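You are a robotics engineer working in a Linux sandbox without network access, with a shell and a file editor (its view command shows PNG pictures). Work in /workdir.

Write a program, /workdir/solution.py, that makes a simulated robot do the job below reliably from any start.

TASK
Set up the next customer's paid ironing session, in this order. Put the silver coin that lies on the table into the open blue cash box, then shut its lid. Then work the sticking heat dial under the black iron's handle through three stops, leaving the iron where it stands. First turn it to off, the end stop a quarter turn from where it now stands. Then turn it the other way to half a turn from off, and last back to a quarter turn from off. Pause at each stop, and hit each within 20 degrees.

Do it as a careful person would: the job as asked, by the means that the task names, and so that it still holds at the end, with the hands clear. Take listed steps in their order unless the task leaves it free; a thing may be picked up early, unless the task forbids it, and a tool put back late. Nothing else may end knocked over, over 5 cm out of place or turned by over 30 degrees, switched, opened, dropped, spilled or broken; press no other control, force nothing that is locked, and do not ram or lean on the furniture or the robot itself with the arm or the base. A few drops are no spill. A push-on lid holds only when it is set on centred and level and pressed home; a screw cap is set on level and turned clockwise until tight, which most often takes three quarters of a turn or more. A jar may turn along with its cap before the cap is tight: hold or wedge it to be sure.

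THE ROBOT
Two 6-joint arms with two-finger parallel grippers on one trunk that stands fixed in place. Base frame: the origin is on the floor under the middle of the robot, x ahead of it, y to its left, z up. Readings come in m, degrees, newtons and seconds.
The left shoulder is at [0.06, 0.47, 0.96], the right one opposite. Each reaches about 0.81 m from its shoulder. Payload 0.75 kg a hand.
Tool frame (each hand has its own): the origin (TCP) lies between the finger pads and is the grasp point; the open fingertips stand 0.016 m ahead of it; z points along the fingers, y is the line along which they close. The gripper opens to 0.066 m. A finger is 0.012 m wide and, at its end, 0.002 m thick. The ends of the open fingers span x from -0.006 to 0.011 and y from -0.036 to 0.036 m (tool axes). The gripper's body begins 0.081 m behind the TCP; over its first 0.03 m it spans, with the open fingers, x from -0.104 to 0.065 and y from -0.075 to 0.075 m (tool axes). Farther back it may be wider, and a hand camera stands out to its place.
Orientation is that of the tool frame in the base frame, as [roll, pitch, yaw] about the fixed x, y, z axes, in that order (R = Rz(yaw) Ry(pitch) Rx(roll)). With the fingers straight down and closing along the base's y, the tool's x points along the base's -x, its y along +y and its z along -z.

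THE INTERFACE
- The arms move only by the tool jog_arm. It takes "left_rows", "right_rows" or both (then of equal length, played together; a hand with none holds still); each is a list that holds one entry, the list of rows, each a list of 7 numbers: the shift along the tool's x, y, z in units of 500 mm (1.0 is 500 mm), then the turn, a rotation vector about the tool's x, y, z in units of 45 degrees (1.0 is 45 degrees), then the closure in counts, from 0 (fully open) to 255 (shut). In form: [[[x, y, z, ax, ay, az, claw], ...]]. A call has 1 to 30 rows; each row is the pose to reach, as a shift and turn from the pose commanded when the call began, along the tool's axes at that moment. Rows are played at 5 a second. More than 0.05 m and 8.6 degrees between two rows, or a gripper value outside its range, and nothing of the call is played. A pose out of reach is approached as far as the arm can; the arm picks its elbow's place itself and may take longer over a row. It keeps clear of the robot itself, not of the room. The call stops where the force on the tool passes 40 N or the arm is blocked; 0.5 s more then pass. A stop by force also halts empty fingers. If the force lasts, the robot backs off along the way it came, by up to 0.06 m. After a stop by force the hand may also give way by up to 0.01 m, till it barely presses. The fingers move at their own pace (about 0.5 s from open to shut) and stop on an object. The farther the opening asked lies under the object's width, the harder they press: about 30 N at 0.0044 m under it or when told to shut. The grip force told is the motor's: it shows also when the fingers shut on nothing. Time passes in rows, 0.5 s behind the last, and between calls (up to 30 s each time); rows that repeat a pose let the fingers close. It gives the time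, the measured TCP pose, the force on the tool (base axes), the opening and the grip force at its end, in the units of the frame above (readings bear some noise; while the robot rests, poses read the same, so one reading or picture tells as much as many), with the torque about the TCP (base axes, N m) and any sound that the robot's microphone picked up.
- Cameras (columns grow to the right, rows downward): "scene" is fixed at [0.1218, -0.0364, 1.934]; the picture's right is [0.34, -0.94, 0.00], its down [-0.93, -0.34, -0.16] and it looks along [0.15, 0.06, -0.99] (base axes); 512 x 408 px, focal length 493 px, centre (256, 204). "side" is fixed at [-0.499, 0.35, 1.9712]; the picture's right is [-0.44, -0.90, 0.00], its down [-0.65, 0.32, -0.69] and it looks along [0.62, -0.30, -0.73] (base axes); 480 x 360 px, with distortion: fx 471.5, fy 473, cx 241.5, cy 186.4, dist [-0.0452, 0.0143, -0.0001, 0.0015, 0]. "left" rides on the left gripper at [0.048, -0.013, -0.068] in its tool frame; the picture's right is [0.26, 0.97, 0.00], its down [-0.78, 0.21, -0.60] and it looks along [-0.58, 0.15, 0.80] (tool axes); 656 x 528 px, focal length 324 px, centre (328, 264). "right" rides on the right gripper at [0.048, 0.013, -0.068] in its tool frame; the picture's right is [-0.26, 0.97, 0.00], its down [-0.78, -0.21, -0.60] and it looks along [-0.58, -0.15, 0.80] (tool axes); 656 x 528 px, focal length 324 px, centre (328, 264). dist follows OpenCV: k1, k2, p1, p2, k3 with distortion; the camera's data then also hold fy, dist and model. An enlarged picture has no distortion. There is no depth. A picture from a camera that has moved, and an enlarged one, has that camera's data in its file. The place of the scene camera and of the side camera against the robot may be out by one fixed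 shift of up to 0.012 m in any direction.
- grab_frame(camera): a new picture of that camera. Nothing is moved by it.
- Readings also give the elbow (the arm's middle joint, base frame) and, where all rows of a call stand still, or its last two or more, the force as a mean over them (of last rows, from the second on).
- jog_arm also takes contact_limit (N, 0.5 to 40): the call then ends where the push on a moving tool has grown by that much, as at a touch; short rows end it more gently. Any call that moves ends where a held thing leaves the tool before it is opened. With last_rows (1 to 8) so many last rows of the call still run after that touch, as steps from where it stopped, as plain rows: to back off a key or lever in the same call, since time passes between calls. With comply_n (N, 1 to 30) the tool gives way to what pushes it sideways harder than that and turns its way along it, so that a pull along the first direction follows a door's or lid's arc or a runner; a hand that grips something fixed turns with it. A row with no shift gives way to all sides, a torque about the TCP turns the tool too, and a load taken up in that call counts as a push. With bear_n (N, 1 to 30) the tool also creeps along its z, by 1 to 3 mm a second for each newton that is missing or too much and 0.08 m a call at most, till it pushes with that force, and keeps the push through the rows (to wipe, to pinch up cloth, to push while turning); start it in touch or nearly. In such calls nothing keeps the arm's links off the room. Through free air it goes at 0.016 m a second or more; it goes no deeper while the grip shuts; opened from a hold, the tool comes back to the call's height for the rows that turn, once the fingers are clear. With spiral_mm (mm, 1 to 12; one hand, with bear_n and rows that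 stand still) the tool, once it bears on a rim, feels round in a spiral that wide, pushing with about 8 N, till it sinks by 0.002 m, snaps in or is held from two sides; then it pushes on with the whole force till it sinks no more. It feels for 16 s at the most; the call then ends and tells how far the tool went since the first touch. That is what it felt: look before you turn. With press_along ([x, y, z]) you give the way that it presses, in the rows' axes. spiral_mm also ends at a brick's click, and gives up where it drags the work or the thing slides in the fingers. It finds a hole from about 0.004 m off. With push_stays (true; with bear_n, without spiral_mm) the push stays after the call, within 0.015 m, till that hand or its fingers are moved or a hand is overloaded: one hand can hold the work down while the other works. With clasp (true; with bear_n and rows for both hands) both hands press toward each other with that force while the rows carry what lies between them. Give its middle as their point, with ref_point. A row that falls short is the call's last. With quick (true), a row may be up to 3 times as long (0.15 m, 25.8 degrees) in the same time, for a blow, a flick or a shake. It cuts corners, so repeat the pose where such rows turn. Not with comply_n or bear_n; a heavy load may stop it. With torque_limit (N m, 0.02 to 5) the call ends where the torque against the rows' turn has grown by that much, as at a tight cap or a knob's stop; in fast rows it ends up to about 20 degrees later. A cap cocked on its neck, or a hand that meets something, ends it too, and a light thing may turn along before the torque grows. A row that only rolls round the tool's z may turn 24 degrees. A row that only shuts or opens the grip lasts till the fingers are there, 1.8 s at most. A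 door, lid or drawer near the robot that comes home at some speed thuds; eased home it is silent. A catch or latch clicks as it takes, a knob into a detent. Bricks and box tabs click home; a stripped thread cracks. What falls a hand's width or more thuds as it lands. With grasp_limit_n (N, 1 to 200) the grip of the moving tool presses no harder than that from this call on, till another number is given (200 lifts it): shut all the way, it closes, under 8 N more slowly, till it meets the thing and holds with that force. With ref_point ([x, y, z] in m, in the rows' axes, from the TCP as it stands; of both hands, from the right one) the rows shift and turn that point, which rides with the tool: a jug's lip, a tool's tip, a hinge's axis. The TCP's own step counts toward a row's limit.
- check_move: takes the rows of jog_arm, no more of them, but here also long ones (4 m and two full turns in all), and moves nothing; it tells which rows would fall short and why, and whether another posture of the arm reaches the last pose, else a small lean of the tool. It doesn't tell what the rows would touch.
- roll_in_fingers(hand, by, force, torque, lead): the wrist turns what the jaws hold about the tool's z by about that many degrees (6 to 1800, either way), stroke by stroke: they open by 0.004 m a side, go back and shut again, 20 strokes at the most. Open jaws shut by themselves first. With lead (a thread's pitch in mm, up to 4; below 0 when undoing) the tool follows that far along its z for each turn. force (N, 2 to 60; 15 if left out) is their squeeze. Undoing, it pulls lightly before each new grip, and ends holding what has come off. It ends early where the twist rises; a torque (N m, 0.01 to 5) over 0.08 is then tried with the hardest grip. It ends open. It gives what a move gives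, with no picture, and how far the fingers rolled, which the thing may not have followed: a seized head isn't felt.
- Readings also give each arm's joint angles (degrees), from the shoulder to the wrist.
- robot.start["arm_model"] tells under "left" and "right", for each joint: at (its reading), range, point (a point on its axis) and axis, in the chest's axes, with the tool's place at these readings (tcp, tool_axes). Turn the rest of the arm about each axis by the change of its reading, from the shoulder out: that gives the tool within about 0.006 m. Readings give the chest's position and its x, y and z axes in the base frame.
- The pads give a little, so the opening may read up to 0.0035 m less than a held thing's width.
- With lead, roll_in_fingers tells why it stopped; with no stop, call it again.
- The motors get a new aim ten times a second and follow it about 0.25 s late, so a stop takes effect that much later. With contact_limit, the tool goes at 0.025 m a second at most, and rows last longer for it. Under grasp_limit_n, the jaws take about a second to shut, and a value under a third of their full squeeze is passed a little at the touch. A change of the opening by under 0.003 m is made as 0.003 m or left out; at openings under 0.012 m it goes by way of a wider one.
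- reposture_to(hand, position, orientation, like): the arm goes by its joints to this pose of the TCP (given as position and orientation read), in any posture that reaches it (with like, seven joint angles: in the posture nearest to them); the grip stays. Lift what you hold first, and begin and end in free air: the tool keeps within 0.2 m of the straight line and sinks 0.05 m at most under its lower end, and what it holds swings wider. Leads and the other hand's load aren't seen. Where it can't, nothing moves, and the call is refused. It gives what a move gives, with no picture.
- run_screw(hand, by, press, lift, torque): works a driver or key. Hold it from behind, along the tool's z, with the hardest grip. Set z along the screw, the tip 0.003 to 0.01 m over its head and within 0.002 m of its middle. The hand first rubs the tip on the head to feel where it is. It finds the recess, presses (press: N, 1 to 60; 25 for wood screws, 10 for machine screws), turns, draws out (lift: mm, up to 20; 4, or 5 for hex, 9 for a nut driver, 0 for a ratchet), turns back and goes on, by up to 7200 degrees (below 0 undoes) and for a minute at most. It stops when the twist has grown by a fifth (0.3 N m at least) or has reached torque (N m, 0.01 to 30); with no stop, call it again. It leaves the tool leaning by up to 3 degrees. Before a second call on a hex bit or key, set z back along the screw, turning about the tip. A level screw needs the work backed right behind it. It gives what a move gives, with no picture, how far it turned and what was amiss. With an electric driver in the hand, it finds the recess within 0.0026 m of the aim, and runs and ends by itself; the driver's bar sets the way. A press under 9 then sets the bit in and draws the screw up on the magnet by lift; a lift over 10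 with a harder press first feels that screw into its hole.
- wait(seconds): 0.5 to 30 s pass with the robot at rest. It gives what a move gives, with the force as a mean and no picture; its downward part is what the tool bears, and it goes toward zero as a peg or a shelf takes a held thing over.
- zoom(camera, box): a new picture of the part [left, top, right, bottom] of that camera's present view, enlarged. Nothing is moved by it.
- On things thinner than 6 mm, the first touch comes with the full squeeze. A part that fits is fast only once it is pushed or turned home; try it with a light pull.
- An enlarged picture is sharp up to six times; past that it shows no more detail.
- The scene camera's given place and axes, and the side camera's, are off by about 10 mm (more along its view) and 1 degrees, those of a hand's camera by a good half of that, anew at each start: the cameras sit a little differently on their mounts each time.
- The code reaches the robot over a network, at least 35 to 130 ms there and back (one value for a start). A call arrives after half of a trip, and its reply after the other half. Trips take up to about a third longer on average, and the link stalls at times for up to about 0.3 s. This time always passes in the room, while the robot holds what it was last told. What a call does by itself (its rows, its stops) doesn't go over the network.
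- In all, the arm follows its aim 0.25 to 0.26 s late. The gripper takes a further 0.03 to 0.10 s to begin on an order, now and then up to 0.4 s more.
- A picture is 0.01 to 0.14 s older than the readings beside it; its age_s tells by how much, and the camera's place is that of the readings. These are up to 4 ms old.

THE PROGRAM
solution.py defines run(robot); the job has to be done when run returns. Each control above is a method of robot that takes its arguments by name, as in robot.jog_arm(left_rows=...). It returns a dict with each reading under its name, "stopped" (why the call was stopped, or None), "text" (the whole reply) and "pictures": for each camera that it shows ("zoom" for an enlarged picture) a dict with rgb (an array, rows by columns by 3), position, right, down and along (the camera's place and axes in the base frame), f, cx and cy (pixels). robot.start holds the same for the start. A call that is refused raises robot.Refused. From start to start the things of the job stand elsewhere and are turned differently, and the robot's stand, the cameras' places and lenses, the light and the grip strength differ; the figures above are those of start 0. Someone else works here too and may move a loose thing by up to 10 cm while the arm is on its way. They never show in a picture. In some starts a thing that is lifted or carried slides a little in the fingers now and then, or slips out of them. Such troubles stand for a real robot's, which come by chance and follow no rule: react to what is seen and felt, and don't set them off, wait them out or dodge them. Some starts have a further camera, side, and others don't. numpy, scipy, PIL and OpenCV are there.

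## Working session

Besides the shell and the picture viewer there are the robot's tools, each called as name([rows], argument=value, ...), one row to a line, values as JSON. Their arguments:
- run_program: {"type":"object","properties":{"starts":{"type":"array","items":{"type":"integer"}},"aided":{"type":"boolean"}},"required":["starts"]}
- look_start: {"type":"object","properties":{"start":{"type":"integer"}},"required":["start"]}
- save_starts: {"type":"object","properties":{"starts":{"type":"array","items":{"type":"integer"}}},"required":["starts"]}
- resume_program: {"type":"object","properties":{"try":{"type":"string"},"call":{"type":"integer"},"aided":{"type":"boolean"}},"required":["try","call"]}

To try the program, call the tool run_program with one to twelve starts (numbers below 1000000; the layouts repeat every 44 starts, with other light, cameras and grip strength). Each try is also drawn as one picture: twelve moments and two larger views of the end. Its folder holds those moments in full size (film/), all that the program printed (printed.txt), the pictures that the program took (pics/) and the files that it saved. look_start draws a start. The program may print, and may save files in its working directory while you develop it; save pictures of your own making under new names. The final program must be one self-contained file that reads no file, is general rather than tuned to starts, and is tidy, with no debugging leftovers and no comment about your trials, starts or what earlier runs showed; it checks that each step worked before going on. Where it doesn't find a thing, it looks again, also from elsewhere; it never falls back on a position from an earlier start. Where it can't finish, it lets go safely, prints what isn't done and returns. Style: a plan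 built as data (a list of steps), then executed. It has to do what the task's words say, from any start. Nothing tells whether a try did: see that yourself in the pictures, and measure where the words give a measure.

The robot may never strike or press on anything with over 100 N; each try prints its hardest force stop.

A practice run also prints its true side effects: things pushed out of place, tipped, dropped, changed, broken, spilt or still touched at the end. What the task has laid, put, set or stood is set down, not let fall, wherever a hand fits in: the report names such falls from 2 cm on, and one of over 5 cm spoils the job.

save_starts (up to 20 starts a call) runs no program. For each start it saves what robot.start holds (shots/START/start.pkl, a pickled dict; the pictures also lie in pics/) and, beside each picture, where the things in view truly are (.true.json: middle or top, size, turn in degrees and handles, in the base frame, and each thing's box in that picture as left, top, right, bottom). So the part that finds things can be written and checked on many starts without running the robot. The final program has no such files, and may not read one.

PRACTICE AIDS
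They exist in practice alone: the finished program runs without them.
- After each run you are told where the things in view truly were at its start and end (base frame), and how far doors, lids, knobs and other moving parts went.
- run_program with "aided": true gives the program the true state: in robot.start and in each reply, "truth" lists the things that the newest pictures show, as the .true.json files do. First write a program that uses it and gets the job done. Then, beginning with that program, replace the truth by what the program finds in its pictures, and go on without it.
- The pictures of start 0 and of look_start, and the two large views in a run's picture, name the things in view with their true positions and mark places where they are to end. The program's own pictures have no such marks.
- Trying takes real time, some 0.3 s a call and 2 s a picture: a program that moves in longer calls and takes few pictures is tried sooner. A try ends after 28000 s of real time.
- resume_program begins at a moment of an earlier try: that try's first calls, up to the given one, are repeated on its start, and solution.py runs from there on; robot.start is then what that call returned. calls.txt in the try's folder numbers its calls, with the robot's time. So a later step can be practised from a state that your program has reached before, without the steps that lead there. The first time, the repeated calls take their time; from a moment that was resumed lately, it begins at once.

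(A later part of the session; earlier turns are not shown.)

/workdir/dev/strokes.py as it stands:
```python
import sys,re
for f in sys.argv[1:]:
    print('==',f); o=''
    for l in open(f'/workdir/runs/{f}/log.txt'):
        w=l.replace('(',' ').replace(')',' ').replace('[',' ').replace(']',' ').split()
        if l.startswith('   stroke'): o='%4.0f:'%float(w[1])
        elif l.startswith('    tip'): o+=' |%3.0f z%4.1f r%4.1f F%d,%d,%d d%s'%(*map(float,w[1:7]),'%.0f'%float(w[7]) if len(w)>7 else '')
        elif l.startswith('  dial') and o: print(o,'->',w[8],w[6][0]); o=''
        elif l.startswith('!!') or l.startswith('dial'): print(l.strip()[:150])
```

run_program(starts=[1,8,10,17,24,26,33,35,40,41,34,37], aided=true)

```text
start 1: the program ran to its end; ended at 151 s after 66 calls; force stops 0; side effects: none; picture: runs/029_start1/film.png
truly, at the start (base frame, m): coin middle [0.46, 0.048, 0.781], turned -97.0 degrees; cash box middle [0.367, 0.246, 0.806], turned 159.0 degrees; cash box lid middle [0.321, 0.124, 0.914], turned to 105.0 degrees (shut 0.0, open 105.0); iron's heat dial middle [0.586, -0.211, 0.832], turned to 90.0 degrees (shut 0.0, open 270.0); coin middle [0.419, 0.221, 0.785], turned 169.0 degrees
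truly, at the end (base frame, m): coin middle [0.46, 0.048, 0.781], turned -97.0 degrees; cash box middle [0.367, 0.246, 0.806], turned 159.0 degrees; cash box lid middle [0.321, 0.124, 0.914], turned to 105.0 degrees (shut 0.0, open 105.0); iron's heat dial middle [0.586, -0.211, 0.832], turned to 90.0 degrees (shut 0.0, open 270.0)
truly, parts that move: cash box lid turns from 0 (shut) to 105 (open) degrees: 105 at the start, 105 to 105 on the way, 105 at the end; iron's heat dial turns from 0 (shut) to 270 (open) degrees: 90 at the start, 90 to 90 on the way, 90 at the end
Trying to put the coin into the cash box: the coin is not where it was.
Trying to put the coin into the cash box: the coin is not where it was.
Trying to put the coin into the cash box: the coin is not where it was.
Trying to put the coin into the cash box: the coin is not where it was.
Trying to put the coin into the cash box: the coin is not where it was.
Trying to put the coin into the cash box: the coin is not where it was.
Trying to put the coin into the cash box: the coin is not where it was.
Trying to put the coin into the cash box: the coin is not where it was.
Not done: put the coin into the cash box; shut the lid; turn the dial to off; turn the dial to half a turn from off; turn the dial back to a quarter turn from off; take the hands clear.

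start 8: the program ran to its end; ended at 295 s after 170 calls; force stops 0; side effects: none; picture: runs/029_start8/film.png
truly, at the start (base frame, m): coin middle [0.298, 0.07, 0.781], turned 21.0 degrees; cash box middle [0.369, 0.307, 0.806], turned 144.0 degrees; cash box lid middle [0.293, 0.201, 0.914], turned to 105.0 degrees (shut 0.0, open 105.0); iron's heat dial middle [0.6, -0.267, 0.832], turned to 90.0 degrees (shut 0.0, open 270.0); coin middle [0.413, 0.269, 0.785], turned 154.0 degrees; iron rest middle [0.56, 0.6, 0.793], turned -90.0 degrees
truly, at the end (base frame, m): coin middle [0.369, 0.307, 0.785], turned 115.0 degrees; cash box middle [0.369, 0.307, 0.806], turned 144.0 degrees; cash box lid middle [0.37, 0.309, 0.856], turned to -0.0 degrees (shut 0.0, open 105.0); iron's heat dial middle [0.601, -0.266, 0.832], turned to 90.3 degrees (shut 0.0, open 270.0)
truly, parts that move: cash box lid turns from 0 (shut) to 105 (open) degrees: 105 at the start, -0 to 105 on the way, -0 at the end; iron's heat dial turns from 0 (shut) to 270 (open) degrees: 90 at the start, 2.1 to 180 on the way, 90.3 at the end
Trying to put the coin into the cash box: the left arm was stopped: stopped in row 3 (left hand): the held thing left the tool; the commanded pose is now the measured one.
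Trying to put the coin into the cash box: the coin is not where it was.
Done.

start 10: the program ran to its end; ended at 233 s after 138 calls; force stops 0; side effects: none; picture: runs/029_start10/film.png
truly, at the start (base frame, m): coin middle [0.447, -0.04, 0.781], turned 39.0 degrees; cash box middle [0.333, 0.156, 0.806], turned -56.0 degrees; cash box lid middle [0.441, 0.228, 0.914], turned to 105.0 degrees (shut 0.0, open 105.0); iron's heat dial middle [0.589, -0.285, 0.832], turned to 90.0 degrees (shut 0.0, open 270.0); coin middle [0.305, 0.207, 0.785], turned -47.0 degrees
truly, at the end (base frame, m): coin middle [0.338, 0.162, 0.785], turned -80.0 degrees; cash box middle [0.333, 0.156, 0.806], turned -56.0 degrees; cash box lid middle [0.331, 0.155, 0.856], turned to -0.0 degrees (shut 0.0, open 105.0); iron's heat dial middle [0.595, -0.282, 0.832], turned to 88.4 degrees (shut 0.0, open 270.0)
truly, parts that move: cash box lid turns from 0 (shut) to 105 (open) degrees: 105 at the start, -0 to 105 on the way, -0 at the end; iron's heat dial turns from 0 (shut) to 270 (open) degrees: 90 at the start, -0 to 181.4 on the way, 88.4 at the end
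Done.

start 17: the program ran to its end; ended at 312 s after 181 calls; force stops 0; side effects: none; picture: runs/029_start17/film.png
truly, at the start (base frame, m): coin middle [0.456, -0.025, 0.781], turned -25.0 degrees; cash box middle [0.358, 0.284, 0.806], turned -178.0 degrees; cash box lid middle [0.362, 0.154, 0.914], turned to 105.0 degrees (shut 0.0, open 105.0); iron's heat dial middle [0.54, -0.222, 0.832], turned to 90.0 degrees (shut 0.0, open 270.0); coin middle [0.415, 0.281, 0.785], turned -169.0 degrees; iron rest middle [0.56, 0.55, 0.793], turned -90.0 degrees
truly, at the end (base frame, m): coin middle [0.364, 0.295, 0.785], turned 108.0 degrees; cash box middle [0.358, 0.284, 0.806], turned -178.0 degrees; cash box lid middle [0.358, 0.286, 0.856], turned to -0.0 degrees (shut 0.0, open 105.0); iron's heat dial middle [0.54, -0.222, 0.832], turned to 87.9 degrees (shut 0.0, open 270.0)
truly, parts that move: cash box lid turns from 0 (shut) to 105 (open) degrees: 105 at the start, -0 to 105 on the way, -0 at the end; iron's heat dial turns from 0 (shut) to 270 (open) degrees: 90 at the start, -0 to 177 on the way, 87.9 at the end
Trying to put the coin into the cash box: the left arm was stopped: stopped in row 13 (left hand): the held thing left the tool; the commanded pose is now the measured one.
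Done.

start 24: the program ran to its end; ended at 227 s after 54 calls; force stops 0; side effects: none; picture: runs/029_start24/film.png
truly, at the start (base frame, m): coin middle [0.302, 0.08, 0.781], turned 27.0 degrees; cash box middle [0.38, 0.258, 0.806], turned 168.0 degrees; cash box lid middle [0.353, 0.131, 0.914], turned to 105.0 degrees (shut 0.0, open 105.0); iron's heat dial middle [0.606, -0.266, 0.832], turned to 90.0 degrees (shut 0.0, open 270.0); coin middle [0.435, 0.241, 0.785], turned 177.0 degrees
truly, at the end (base frame, m): coin middle [0.302, 0.08, 0.781], turned 27.0 degrees; cash box middle [0.38, 0.258, 0.806], turned 168.0 degrees; cash box lid middle [0.353, 0.131, 0.914], turned to 105.0 degrees (shut 0.0, open 105.0); iron's heat dial middle [0.606, -0.266, 0.832], turned to 90.0 degrees (shut 0.0, open 270.0)
truly, parts that move: cash box lid turns from 0 (shut) to 105 (open) degrees: 105 at the start, 105 to 105 on the way, 105 at the end; iron's heat dial turns from 0 (shut) to 270 (open) degrees: 90 at the start, 90 to 90 on the way, 90 at the end
Trying to put the coin into the cash box: no hand fits in at the coin.
Trying to put the coin into the cash box: no hand fits in at the coin.
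Trying to put the coin into the cash box: no hand fits in at the coin.
Trying to put the coin into the cash box: no hand fits in at the coin.
Trying to put the coin into the cash box: no hand fits in at the coin.
Trying to put the coin into the cash box: no hand fits in at the coin.
Trying to put the coin into the cash box: no hand fits in at the coin.
Trying to put the coin into the cash box: no hand fits in at the coin.
Not done: put the coin into the cash box; shut the lid; turn the dial to off; turn the dial to half a turn from off; turn the dial back to a quarter turn from off; take the hands clear.

start 26: the program ran to its end; ended at 199 s after 48 calls; force stops 0; side effects: none; picture: runs/029_start26/film.png
truly, at the start (base frame, m): coin middle [0.292, 0.035, 0.781], turned 87.0 degrees; cash box middle [0.399, 0.224, 0.806], turned 95.0 degrees; cash box lid middle [0.27, 0.212, 0.914], turned to 105.0 degrees (shut 0.0, open 105.0); iron's heat dial middle [0.545, -0.135, 0.832], turned to 90.0 degrees (shut 0.0, open 270.0); coin middle [0.399, 0.166, 0.785], turned 104.0 degrees
truly, at the end (base frame, m): coin middle [0.292, 0.035, 0.781], turned 87.0 degrees; cash box middle [0.399, 0.224, 0.806], turned 95.0 degrees; cash box lid middle [0.27, 0.212, 0.914], turned to 105.0 degrees (shut 0.0, open 105.0); iron's heat dial middle [0.545, -0.135, 0.832], turned to 90.0 degrees (shut 0.0, open 270.0)
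truly, parts that move: cash box lid turns from 0 (shut) to 105 (open) degrees: 105 at the start, 105 to 105 on the way, 105 at the end; iron's heat dial turns from 0 (shut) to 270 (open) degrees: 90 at the start, 90 to 90 on the way, 90 at the end
Trying to put the coin into the cash box: no hand fits in at the coin.
Trying to put the coin into the cash box: no hand fits in at the coin.
Trying to put the coin into the cash box: no hand fits in at the coin.
Trying to put the coin into the cash box: no hand fits in at the coin.
Trying to put the coin into the cash box: no hand fits in at the coin.
Trying to put the coin into the cash box: no hand fits in at the coin.
Trying to put the coin into the cash box: no hand fits in at the coin.
Trying to put the coin into the cash box: no hand fits in at the coin.
Not done: put the coin into the cash box; shut the lid; turn the dial to off; turn the dial to half a turn from off; turn the dial back to a quarter turn from off; take the hands clear.

start 33: the program ran to its end; ended at 285 s after 167 calls; force stops 0; side effects: none; picture: runs/029_start33/film.png
truly, at the start (base frame, m): coin middle [0.411, -0.096, 0.781], turned -19.0 degrees; cash box middle [0.432, 0.098, 0.806], turned -60.0 degrees; cash box lid middle [0.545, 0.163, 0.914], turned to 105.0 degrees (shut 0.0, open 105.0); iron's heat dial middle [0.611, -0.235, 0.832], turned to 90.0 degrees (shut 0.0, open 270.0); coin middle [0.408, 0.15, 0.785], turned -51.0 degrees
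truly, at the end (base frame, m): coin middle [0.422, 0.093, 0.785], turned -92.0 degrees; cash box middle [0.432, 0.098, 0.806], turned -60.0 degrees; cash box lid middle [0.43, 0.097, 0.856], turned to -0.0 degrees (shut 0.0, open 105.0); iron's heat dial middle [0.612, -0.235, 0.832], turned to 83.0 degrees (shut 0.0, open 270.0)
truly, parts that move: cash box lid turns from 0 (shut) to 105 (open) degrees: 105 at the start, -0 to 105 on the way, -0 at the end; iron's heat dial turns from 0 (shut) to 270 (open) degrees: 90 at the start, -0 to 179.1 on the way, 83 at the end
Done.

start 35: the program ran to its end; ended at 535 s after 186 calls; force stops 0; side effects: none; picture: runs/029_start35/film.png
truly, at the start (base frame, m): coin middle [0.474, 0.088, 0.781], turned -170.0 degrees; cash box middle [0.338, 0.23, 0.806], turned -105.0 degrees; cash box lid middle [0.464, 0.197, 0.914], turned to 105.0 degrees (shut 0.0, open 105.0); iron's heat dial middle [0.628, -0.166, 0.832], turned to 90.0 degrees (shut 0.0, open 270.0); coin middle [0.358, 0.284, 0.785], turned -96.0 degrees
truly, at the end (base frame, m): coin middle [0.474, 0.088, 0.781], turned -170.0 degrees; cash box middle [0.338, 0.23, 0.806], turned -105.0 degrees; cash box lid middle [0.464, 0.197, 0.914], turned to 105.0 degrees (shut 0.0, open 105.0); iron's heat dial middle [0.628, -0.166, 0.832], turned to 90.0 degrees (shut 0.0, open 270.0)
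truly, parts that move: cash box lid turns from 0 (shut) to 105 (open) degrees: 105 at the start, 105 to 105 on the way, 105 at the end; iron's heat dial turns from 0 (shut) to 270 (open) degrees: 90 at the start, 90 to 90 on the way, 90 at the end
Trying to put the coin into the cash box: no hand fits in at the coin.
Trying to put the coin into the cash box: no hand fits in at the coin.
Trying to put the coin into the cash box: no hand fits in at the coin.
Trying to put the coin into the cash box: no hand fits in at the coin.
Trying to put the coin into the cash box: no hand fits in at the coin.
Trying to put the coin into the cash box: no hand fits in at the coin.
Trying to put the coin into the cash box: the coin is not where it was.
Trying to put the coin into the cash box: no hand fits in at the coin.
Not done: put the coin into the cash box; shut the lid; turn the dial to off; turn the dial to half a turn from off; turn the dial back to a quarter turn from off; take the hands clear.

start 40: the program ran to its end; ended at 262 s after 158 calls; force stops 0; side effects: none; picture: runs/029_start40/film.png
truly, at the start (base frame, m): coin middle [0.371, -0.195, 0.781], turned 146.0 degrees; cash box middle [0.411, 0.05, 0.806], turned -163.0 degrees; cash box lid middle [0.449, -0.074, 0.914], turned to 105.0 degrees (shut 0.0, open 105.0); iron's heat dial middle [0.617, -0.328, 0.832], turned to 90.0 degrees (shut 0.0, open 270.0); coin middle [0.467, 0.062, 0.785], turned -154.0 degrees
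truly, at the end (base frame, m): coin middle [0.37, 0.038, 0.785], turned -127.0 degrees; cash box middle [0.411, 0.05, 0.806], turned -163.0 degrees; cash box lid middle [0.41, 0.052, 0.856], turned to -0.0 degrees (shut 0.0, open 105.0); iron's heat dial middle [0.626, -0.325, 0.832], turned to 117.0 degrees (shut 0.0, open 270.0)
truly, parts that move: cash box lid turns from 0 (shut) to 105 (open) degrees: 105 at the start, -0 to 105 on the way, -0 at the end; iron's heat dial turns from 0 (shut) to 270 (open) degrees: 90 at the start, -0 to 179.8 on the way, 117 at the end
Done.

start 41: the program ran to its end; ended at 276 s after 169 calls; force stops 0; side effects: coin was dropped, not set down; coin was let fall 13 cm into its place; picture: runs/029_start41/film.png
truly, at the start (base frame, m): coin middle [0.32, -0.159, 0.781], turned -114.0 degrees; cash box middle [0.324, 0.213, 0.806], turned -64.0 degrees; cash box lid middle [0.441, 0.27, 0.914], turned to 105.0 degrees (shut 0.0, open 105.0); iron's heat dial middle [0.57, -0.203, 0.832], turned to 90.0 degrees (shut 0.0, open 270.0); coin middle [0.304, 0.267, 0.785], turned -55.0 degrees; iron middle [0.574, -0.218, 0.834], turned -76.0 degrees
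truly, at the end (base frame, m): coin middle [0.315, 0.206, 0.785], turned -168.0 degrees; cash box middle [0.324, 0.213, 0.806], turned -64.0 degrees; cash box lid middle [0.322, 0.212, 0.856], turned to -0.0 degrees (shut 0.0, open 105.0); iron's heat dial middle [0.572, -0.203, 0.832], turned to 85.3 degrees (shut 0.0, open 270.0)
truly, parts that move: cash box lid turns from 0 (shut) to 105 (open) degrees: 105 at the start, -0 to 105 on the way, -0 at the end; iron's heat dial turns from 0 (shut) to 270 (open) degrees: 90 at the start, -0 to 185.9 on the way, 85.3 at the end
Trying to put the coin into the cash box: the left arm was stopped: stopped in row 22 (left hand): the held thing left the tool; the commanded pose is now the measured one.
Done.

start 34: the program ran to its end; ended at 1267 s after 764 calls; force stops 0; side effects: none; picture: runs/029_start34/film.png
truly, at the start (base frame, m): coin middle [0.418, -0.183, 0.781], turned -174.0 degrees; cash box middle [0.412, 0.159, 0.806], turned 83.0 degrees; cash box lid middle [0.283, 0.174, 0.914], turned to 105.0 degrees (shut 0.0, open 105.0); iron's heat dial middle [0.571, -0.268, 0.832], turned to 90.0 degrees (shut 0.0, open 270.0); coin middle [0.4, 0.103, 0.785], turned 93.0 degrees
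truly, at the end (base frame, m): coin middle [0.285, -0.12, 0.781], turned -135.0 degrees; cash box middle [0.412, 0.159, 0.806], turned 83.0 degrees; cash box lid middle [0.283, 0.174, 0.914], turned to 105.0 degrees (shut 0.0, open 105.0); iron's heat dial middle [0.571, -0.268, 0.832], turned to 90.0 degrees (shut 0.0, open 270.0)
truly, parts that move: cash box lid turns from 0 (shut) to 105 (open) degrees: 105 at the start, 105 to 105 on the way, 105 at the end; iron's heat dial turns from 0 (shut) to 270 (open) degrees: 90 at the start, 90 to 90 on the way, 90 at the end
Trying to put the coin into the cash box: no hand fits in at the coin.
Trying to put the coin into the cash box: the coin is not where it was.
Trying to put the coin into the cash box: no hand fits in at the coin.
Trying to put the coin into the cash box: no hand fits in at the coin.
Trying to put the coin into the cash box: the coin does not get to the box.
Trying to put the coin into the cash box: no hand fits in at the coin.
Trying to put the coin into the cash box: no hand fits in at the coin.
Trying to put the coin into the cash box: no hand fits in at the coin.
Not done: put the coin into the cash box; shut the lid; turn the dial to off; turn the dial to half a turn from off; turn the dial back to a quarter turn from off; take the hands clear.

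start 37: the program ran to its end; ended at 284 s after 174 calls; force stops 0; side effects: none; picture: runs/029_start37/film.png
truly, at the start (base frame, m): coin middle [0.311, -0.174, 0.781], turned 43.0 degrees; cash box middle [0.383, 0.144, 0.806], turned 41.0 degrees; cash box lid middle [0.297, 0.242, 0.914], turned to 105.0 degrees (shut 0.0, open 105.0); iron's heat dial middle [0.59, -0.322, 0.832], turned to 90.0 degrees (shut 0.0, open 270.0); coin middle [0.337, 0.11, 0.785], turned 51.0 degrees
truly, at the end (base frame, m): coin middle [0.379, 0.146, 0.785], turned 74.0 degrees; cash box middle [0.383, 0.144, 0.806], turned 41.0 degrees; cash box lid middle [0.384, 0.142, 0.856], turned to -0.0 degrees (shut 0.0, open 105.0); iron's heat dial middle [0.591, -0.322, 0.832], turned to 85.6 degrees (shut 0.0, open 270.0)
truly, parts that move: cash box lid turns from 0 (shut) to 105 (open) degrees: 105 at the start, -0 to 105 on the way, -0 at the end; iron's heat dial turns from 0 (shut) to 270 (open) degrees: 90 at the start, -0 to 184.3 on the way, 85.6 at the end
Done.
```

```bash
cd /workdir; p(){ echo "== $1"; cut -c1-130 runs/029_start$1/log.txt | sed -n "$2"; }; p 1 1,16p; p 24 1,14p; p 26 1,12p; p 35 1,22p; p 34 1,52p
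```

```text
== 1
box [0.362 0.241 0.780] 159 105 43.4
iron [0.579 -0.215 0.836] 60 1.54
candidate 0.33 [0.452 0.043 0.782]
  cost left inf 25.1
  cost right 100 inf
  no ring ((0.266 [0.449 0.052 0.795]))
  no ring ((0.319 [0.447 0.042 0.782]))
pinch right 107 -35
drag right 50.1 [-0.023 -0.076 0.000]
  no ring ((0.24 [0.463 0.046 0.797]))
!! Trying to put the coin into the cash box: the coin is not where it was.
  cost left inf 24.9
  cost right 100 inf
  no ring ((0.28 [0.449 0.052 0.795]))
  no ring ((0.322 [0.447 0.042 0.782]))
pinch right 106 -35
== 24
box [0.411 0.263 0.780] 167 105 43.1
iron [0.625 -0.282 0.836] 80 1.4
candidate 0.331 [0.323 0.079 0.782]
  cost left 71.8 24.8
  cost right 59.8 inf
inspect left (169 105) (67 67 67)
  box [0.381 0.260 0.780] [-0.790 0.360 0.000] 4
  no ring ((0.433 [0.302 0.086 0.782]))
pinch left 107 -35
!! Trying to put the coin into the cash box: no hand fits in at the coin.
  cost left 107 26.7
  cost right 92.7 inf
inspect left (169 105) (73 73 73)
  box [0.382 0.263 0.780] [-1.271 0.264 0.000] 4
== 26
box [0.400 0.198 0.780] 95.2 105 53
iron [0.545 -0.153 0.836] 88 1.26
candidate 0.491 [0.294 0.013 0.782]
  cost left 105 15.9
  cost right 57.2 inf
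inspect left (93.4 105) (65 65 65)
  box [0.397 0.223 0.780] [-0.265 0.886 0.000] 6
  no ring ((0.674 [0.298 0.036 0.798]))
pinch left 101 -25
!! Trying to put the coin into the cash box: no hand fits in at the coin.
  cost left 101 13
  cost right 53.1 inf
== 35
box [0.330 0.239 0.780] -104 105 69
iron [0.627 -0.166 0.836] 100 1.12
candidate 0.304 [0.465 0.094 0.782]
  cost left inf 32.4
  cost right 119 inf
inspect right (-106 105) (50 50 50)
  box [0.334 0.234 0.780] [-3.7 -2.4 0.0] 3
  no ring ((0.359 [0.463 0.093 0.782]))
pinch right inf None
drag right 140 [-0.023 -0.077 0.000]
  no ring ((0.383 [0.465 0.095 0.766]))
  no ring ((0.384 [0.465 0.092 0.771]))
  cost left 56.2 33.9
  cost right 36.9 inf
inspect left (-107 105) (74 74 74)
  box [0.332 0.232 0.780] [2.3 -2.3 0.0] 4
  no ring ((0.392 [0.461 0.073 0.795]))
pinch left inf None
!! Trying to put the coin into the cash box: no hand fits in at the coin.
  cost left inf 33.6
  cost right 119 inf
inspect right (-105 105) (51 51 51)
== 34
box [0.426 0.134 0.780] 84 105 78
iron [0.589 -0.293 0.836] 272 1.43
candidate 0.576 [0.435 -0.209 0.782]
  cost left inf 13.3
  cost right 8.88 143
inspect right (82.7 105) (43 43 43)
  box [0.422 0.150 0.780] [0.3 2.3 0.0] 3
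  no ring ((0.704 [0.420 -0.192 0.798]))
pinch right 0.038 -0
  no ring ((0.42 [0.421 -0.189 0.782]))
  ring 0.46 [0.421 -0.190 0.780] [0.2 2.8 0.0]
  ring 0.47 [0.421 -0.190 0.780] [0.2 2.1 0.0]
  ring 0.52 [0.421 -0.190 0.780] [-0.1 1.8 0.0]
  miss -0.867 0.314
  width 0.0229
lay right 50 [0.290 -0.130 0.780]
  w 0.0229
  w 0.0229
  rests 0.4 0.0229
  ring 0.43 [0.290 -0.129 0.778] [-0.4 2.2 0.0]
  cost left 50.1 14.1
  cost right 0 inf
inspect right (82.7 105) (46 46 46)
  box [0.422 0.151 0.780] [0.2 2.3 0.0] 3
  no ring ((0.539 [0.288 -0.132 0.796]))
pinch right 0 -0
  no ring ((0.449 [0.290 -0.130 0.780]))
  ring 0.43 [0.290 -0.130 0.779] [-0.5 2.2 0.0]
  ring 0.26 [0.290 -0.130 0.779] [-0.2 2.4 0.0]
  ring 0.45 [0.291 -0.131 0.779] [-0.2 2.2 0.0]
  miss 1.02 -1.07
  width 0.0229
lay right 49 [0.290 -0.130 0.780]
  w 0.0229
  w 0.0229
  rests -0.8 0.0229
  ring 0.43 [0.291 -0.126 0.779] [0.0 2.6 0.0]
  cost left 52.6 14.2
  cost right 0 inf
inspect right (82.6 105) (46 46 45)
  box [0.422 0.151 0.780] [0.1 2.2 0.0] 3
  no ring ((0.53 [0.288 -0.130 0.797]))
pinch right 0 -0
  no ring ((0.45 [0.291 -0.127 0.781]))
  ring 0.42 [0.291 -0.127 0.779] [-0.5 2.6 0.0]
  ring 0.35 [0.291 -0.128 0.779] [-0.4 2.0 0.0]
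  ring 0.48 [0.291 -0.128 0.779] [-0.3 2.3 0.0]
  miss 0.978 0.809
  width 0.0229
lay right 49 [0.290 -0.130 0.780]
  w 0.0229
  w 0.0229
```

```bash
cd /workdir && python dev/strokes.py 029_start40 029_start10 | cut -c1-230; tail -5 runs/029_start40/log.txt; echo; grep -B45 '^lid' runs/029_start41/log.txt | cut -c1-130
```

```text
== 029_start40
dial right 15 (16.2 31.2) 14.6
 -50: | 24 z 4.6 r22.4 F4,-1,6 d90 | 24 z 0.5 r21.6 F-4,0,12 d90 | 13 z 0.5 r22.2 F15,-4,0 d80 | -7 z 0.8 r21.8 F-15,0,10 d61 |-30 z 0.8 r21.5 F-16,3,11 d38 -> 37.5 F
 -42: | 23 z 3.7 r21.1 F-15,4,2 d36 | 18 z 0.5 r21.4 F-3,1,11 d36 |  4 z 0.7 r22.7 F18,-4,0 d23 | -3 z 0.6 r23.0 F-3,-2,8 d16 |-20 z 0.5 r23.0 F-17,-1,13 d-0 -> 1.3 F
  66: |-32 z 5.1 r19.6 F-5,1,3 d0 |-34 z 0.9 r21.9 F-1,-3,13 d-0 |-17 z 1.0 r21.5 F14,0,2 d16 | 10 z 0.6 r20.6 F-14,5,15 d41 | 33 z 0.6 r20.1 F-15,3,12 d61 -> 61.6 F
  66: |-35 z 6.6 r19.9 F7,-2,3 d61 |-31 z 0.5 r20.1 F-3,0,14 d60 |-16 z 0.6 r19.6 F13,1,3 d74 | 18 z 0.6 r18.9 F-16,5,11 d103 | 36 z 0.5 r18.8 F-15,5,10 d118 -> 120.2 F
  66: |-35 z10.8 r19.3 F-1,-2,4 d120 |-31 z 0.7 r19.8 F-10,1,12 d121 |-10 z 0.7 r19.1 F2,2,5 d138 | 27 z 0.8 r19.2 F-15,3,12 d170 | 38 z 0.9 r19.6 F-14,4,12 d178 -> 179.4 F
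 -50: | 26 z 7.8 r19.9 F-1,1,4 d180 | 22 z 0.4 r21.5 F-5,0,12 d179 | 10 z 0.3 r21.8 F15,-5,1 d168 | -6 z 0.3 r20.9 F-7,-1,10 d154 |-27 z 0.3 r21.2 F-11,0,14 d133 -> 134.0 F
 -49: | 26 z 6.5 r21.0 F2,-1,5 d134 | 26 z 0.6 r22.2 F-8,-2,16 d135 | 16 z 0.7 r22.6 F16,-5,0 d126 |  7 z 0.5 r22.4 F-12,-2,11 d117 |-32 z 0.9 r21.5 F-17,0,14 d83 -> 81.9 F
   9: | -3 z 5.3 r20.8 F-5,2,5 d82 | -7 z 0.9 r21.9 F-4,1,10 d81 | -7 z 0.9 r22.0 F-2,2,5 d82 | -7 z 1.0 r21.9 F-3,3,6 d82 | -2 z 0.9 r22.2 F-10,4,6 d87 -> 67.0 T
  26: |-14 z 4.3 r22.1 F-1,0,2 d87 |-16 z 1.2 r22.1 F-7,0,13 d86 |-16 z 1.2 r22.2 F-3,2,10 d86 |-12 z 0.8 r21.7 F-18,4,13 d90 | 14 z 1.0 r20.4 F-16,3,12 d116 -> 97.9 F
!! Done.
== 029_start10
dial right 10 (26.9 36.9) 19.8
 -50: | 29 z 5.4 r22.5 F-12,4,3 d90 | 25 z 0.7 r21.2 F-4,1,12 d90 |  9 z 0.8 r21.8 F16,-6,1 d77 | -6 z 1.0 r21.1 F3,-4,5 d62 |-26 z 0.9 r20.6 F-13,0,13 d44 -> 44.8 F
 -50: | 24 z 5.9 r20.6 F2,0,5 d44 | 22 z 0.4 r20.6 F-2,1,13 d44 |  8 z 0.6 r21.8 F15,-5,1 d32 | -5 z 0.6 r21.3 F2,-3,2 d19 |-26 z 0.6 r20.8 F-13,-1,12 d-0 -> 1.5 T
  66: |-37 z 2.8 r24.2 F-1,0,4 d0 |-36 z 0.9 r23.5 F-9,3,14 d0 |-15 z 1.2 r24.0 F4,0,4 d20 |  6 z 1.0 r23.4 F-13,5,13 d38 | 35 z 1.1 r23.2 F-15,4,12 d66 -> 66.5 F
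  63: |-31 z 7.4 r19.3 F0,0,4 d66 |-33 z 0.4 r21.8 F-4,2,12 d66 |-16 z 0.7 r22.2 F-3,3,8 d81 | 12 z 0.5 r21.7 F-15,4,13 d108 | 33 z 0.1 r21.5 F-13,4,13 d128 -> 130.0 F
  56: |-27 z 4.7 r20.3 F-9,2,5 d129 |-29 z 1.4 r20.6 F-2,-1,10 d130 |-17 z 1.1 r21.3 F0,3,6 d141 |  9 z 1.1 r20.3 F-13,5,11 d161 | 30 z 1.2 r20.0 F-14,5,9 d181 -> 182.5 T
 -51: | 30 z 5.1 r21.5 F1,0,6 d181 | 27 z 0.8 r21.6 F-4,3,8 d181 | 16 z 0.9 r21.7 F14,-5,-1 d172 | -1 z 0.9 r21.7 F2,-2,4 d156 |-24 z 1.2 r20.8 F-14,1,10 d134 -> 133.4 T
 -48: | 27 z 5.5 r20.4 F-12,4,6 d133 | 23 z 1.0 r21.5 F-5,4,10 d132 | 10 z 1.1 r21.7 F14,-6,-3 d120 | -5 z 1.2 r21.5 F7,-3,4 d106 |-24 z 1.1 r20.7 F-14,2,8 d89 -> 89.0 F
!! Done.
    tip -16 1.2 22.2 [-3.0 2.0 10.0] (86.5)
    tip -11.6 0.802 21.7 [-18.0 4.0 13.0] (90.3)
    tip 14.3 0.995 20.4 [-16.0 3.0 12.0] (116)
  dial [0.625 -0.319 0.834] index 126.2 False angle 97.9 q 2.4 (117)
!! Done.

iron [0.717 -0.088 0.836] 184 0.313
iron [0.563 -0.196 0.836] 284 1.61
candidate 0.665 [0.316 -0.157 0.782]
  cost left 35.1 27.1
  cost right 0 inf
inspect left (-63.6 105) (68 68 68)
  box [0.315 0.211 0.780] [-2.5 0.1 0.0] 4
  no ring ((0.568 [0.321 -0.151 0.782]))
pinch left 34.5 30
  no ring ((0.508 [0.326 -0.150 0.782]))
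  ring 0.41 [0.327 -0.151 0.780] [-3.1 0.6 0.0]
  ring 0.36 [0.327 -0.152 0.780] [-3.2 0.7 0.0]
  ring 0.40 [0.327 -0.152 0.780] [-3.1 0.7 0.0]
  miss -0.961 2.52
  width 0.0232
lay left 24 [0.315 0.211 0.784]
STOP t: 52.8 | left_position: [0.3084, 0.2096, 0.9146] | left_orientation: [-179.2, 3.6, 54.9] | left_force: [0.9, -1.7, -0.4] | l
!! Trying to put the coin into the cash box: the left arm was stopped: stopped in row 22 (left hand): the held thing left the tool
  cost left 35 24.4
  cost right 0 inf
inspect left (-63.6 105) (76 76 76)
  box [0.315 0.212 0.780] [-2.5 -0.1 0.0] 4
  no ring ()
  no ring ((0.158 [0.175 -0.269 0.761]))
box [0.338 0.227 0.780] -63.8 105 65
candidate 0.401 [0.315 0.215 0.782]
  cost left 45.2 27.1
  cost right inf inf
inspect left (-63.7 105) (71 71 71)
  box [0.314 0.211 0.780] [-2.4 -0.2 0.0] 4
  no ring ((0.51 [0.312 0.218 0.798]))
pinch left 28.5 -0
  ring 0.49 [0.317 0.221 0.785] [-4.0 -0.8 0.0]
  ring 0.43 [0.319 0.218 0.786] [-2.7 1.2 0.0]
  ring 0.35 [0.319 0.218 0.786] [-2.2 1.4 0.0]
  ring 0.54 [0.319 0.219 0.785] [-2.9 0.5 0.0]
  miss -0.808 -1.02
  width 0.0232
lay left 24 [0.314 0.211 0.784]
  w 0.0232
  w 0.0232
  rests 0.9 0.0232
  ring 0.52 [0.314 0.209 0.785] [-2.6 0.9 0.0]
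inspect left (-63.7 105) (71 71 71)
  box [0.315 0.211 0.780] [-2.4 0.0 0.0] 4
lid left 27 (0 0.15)
```

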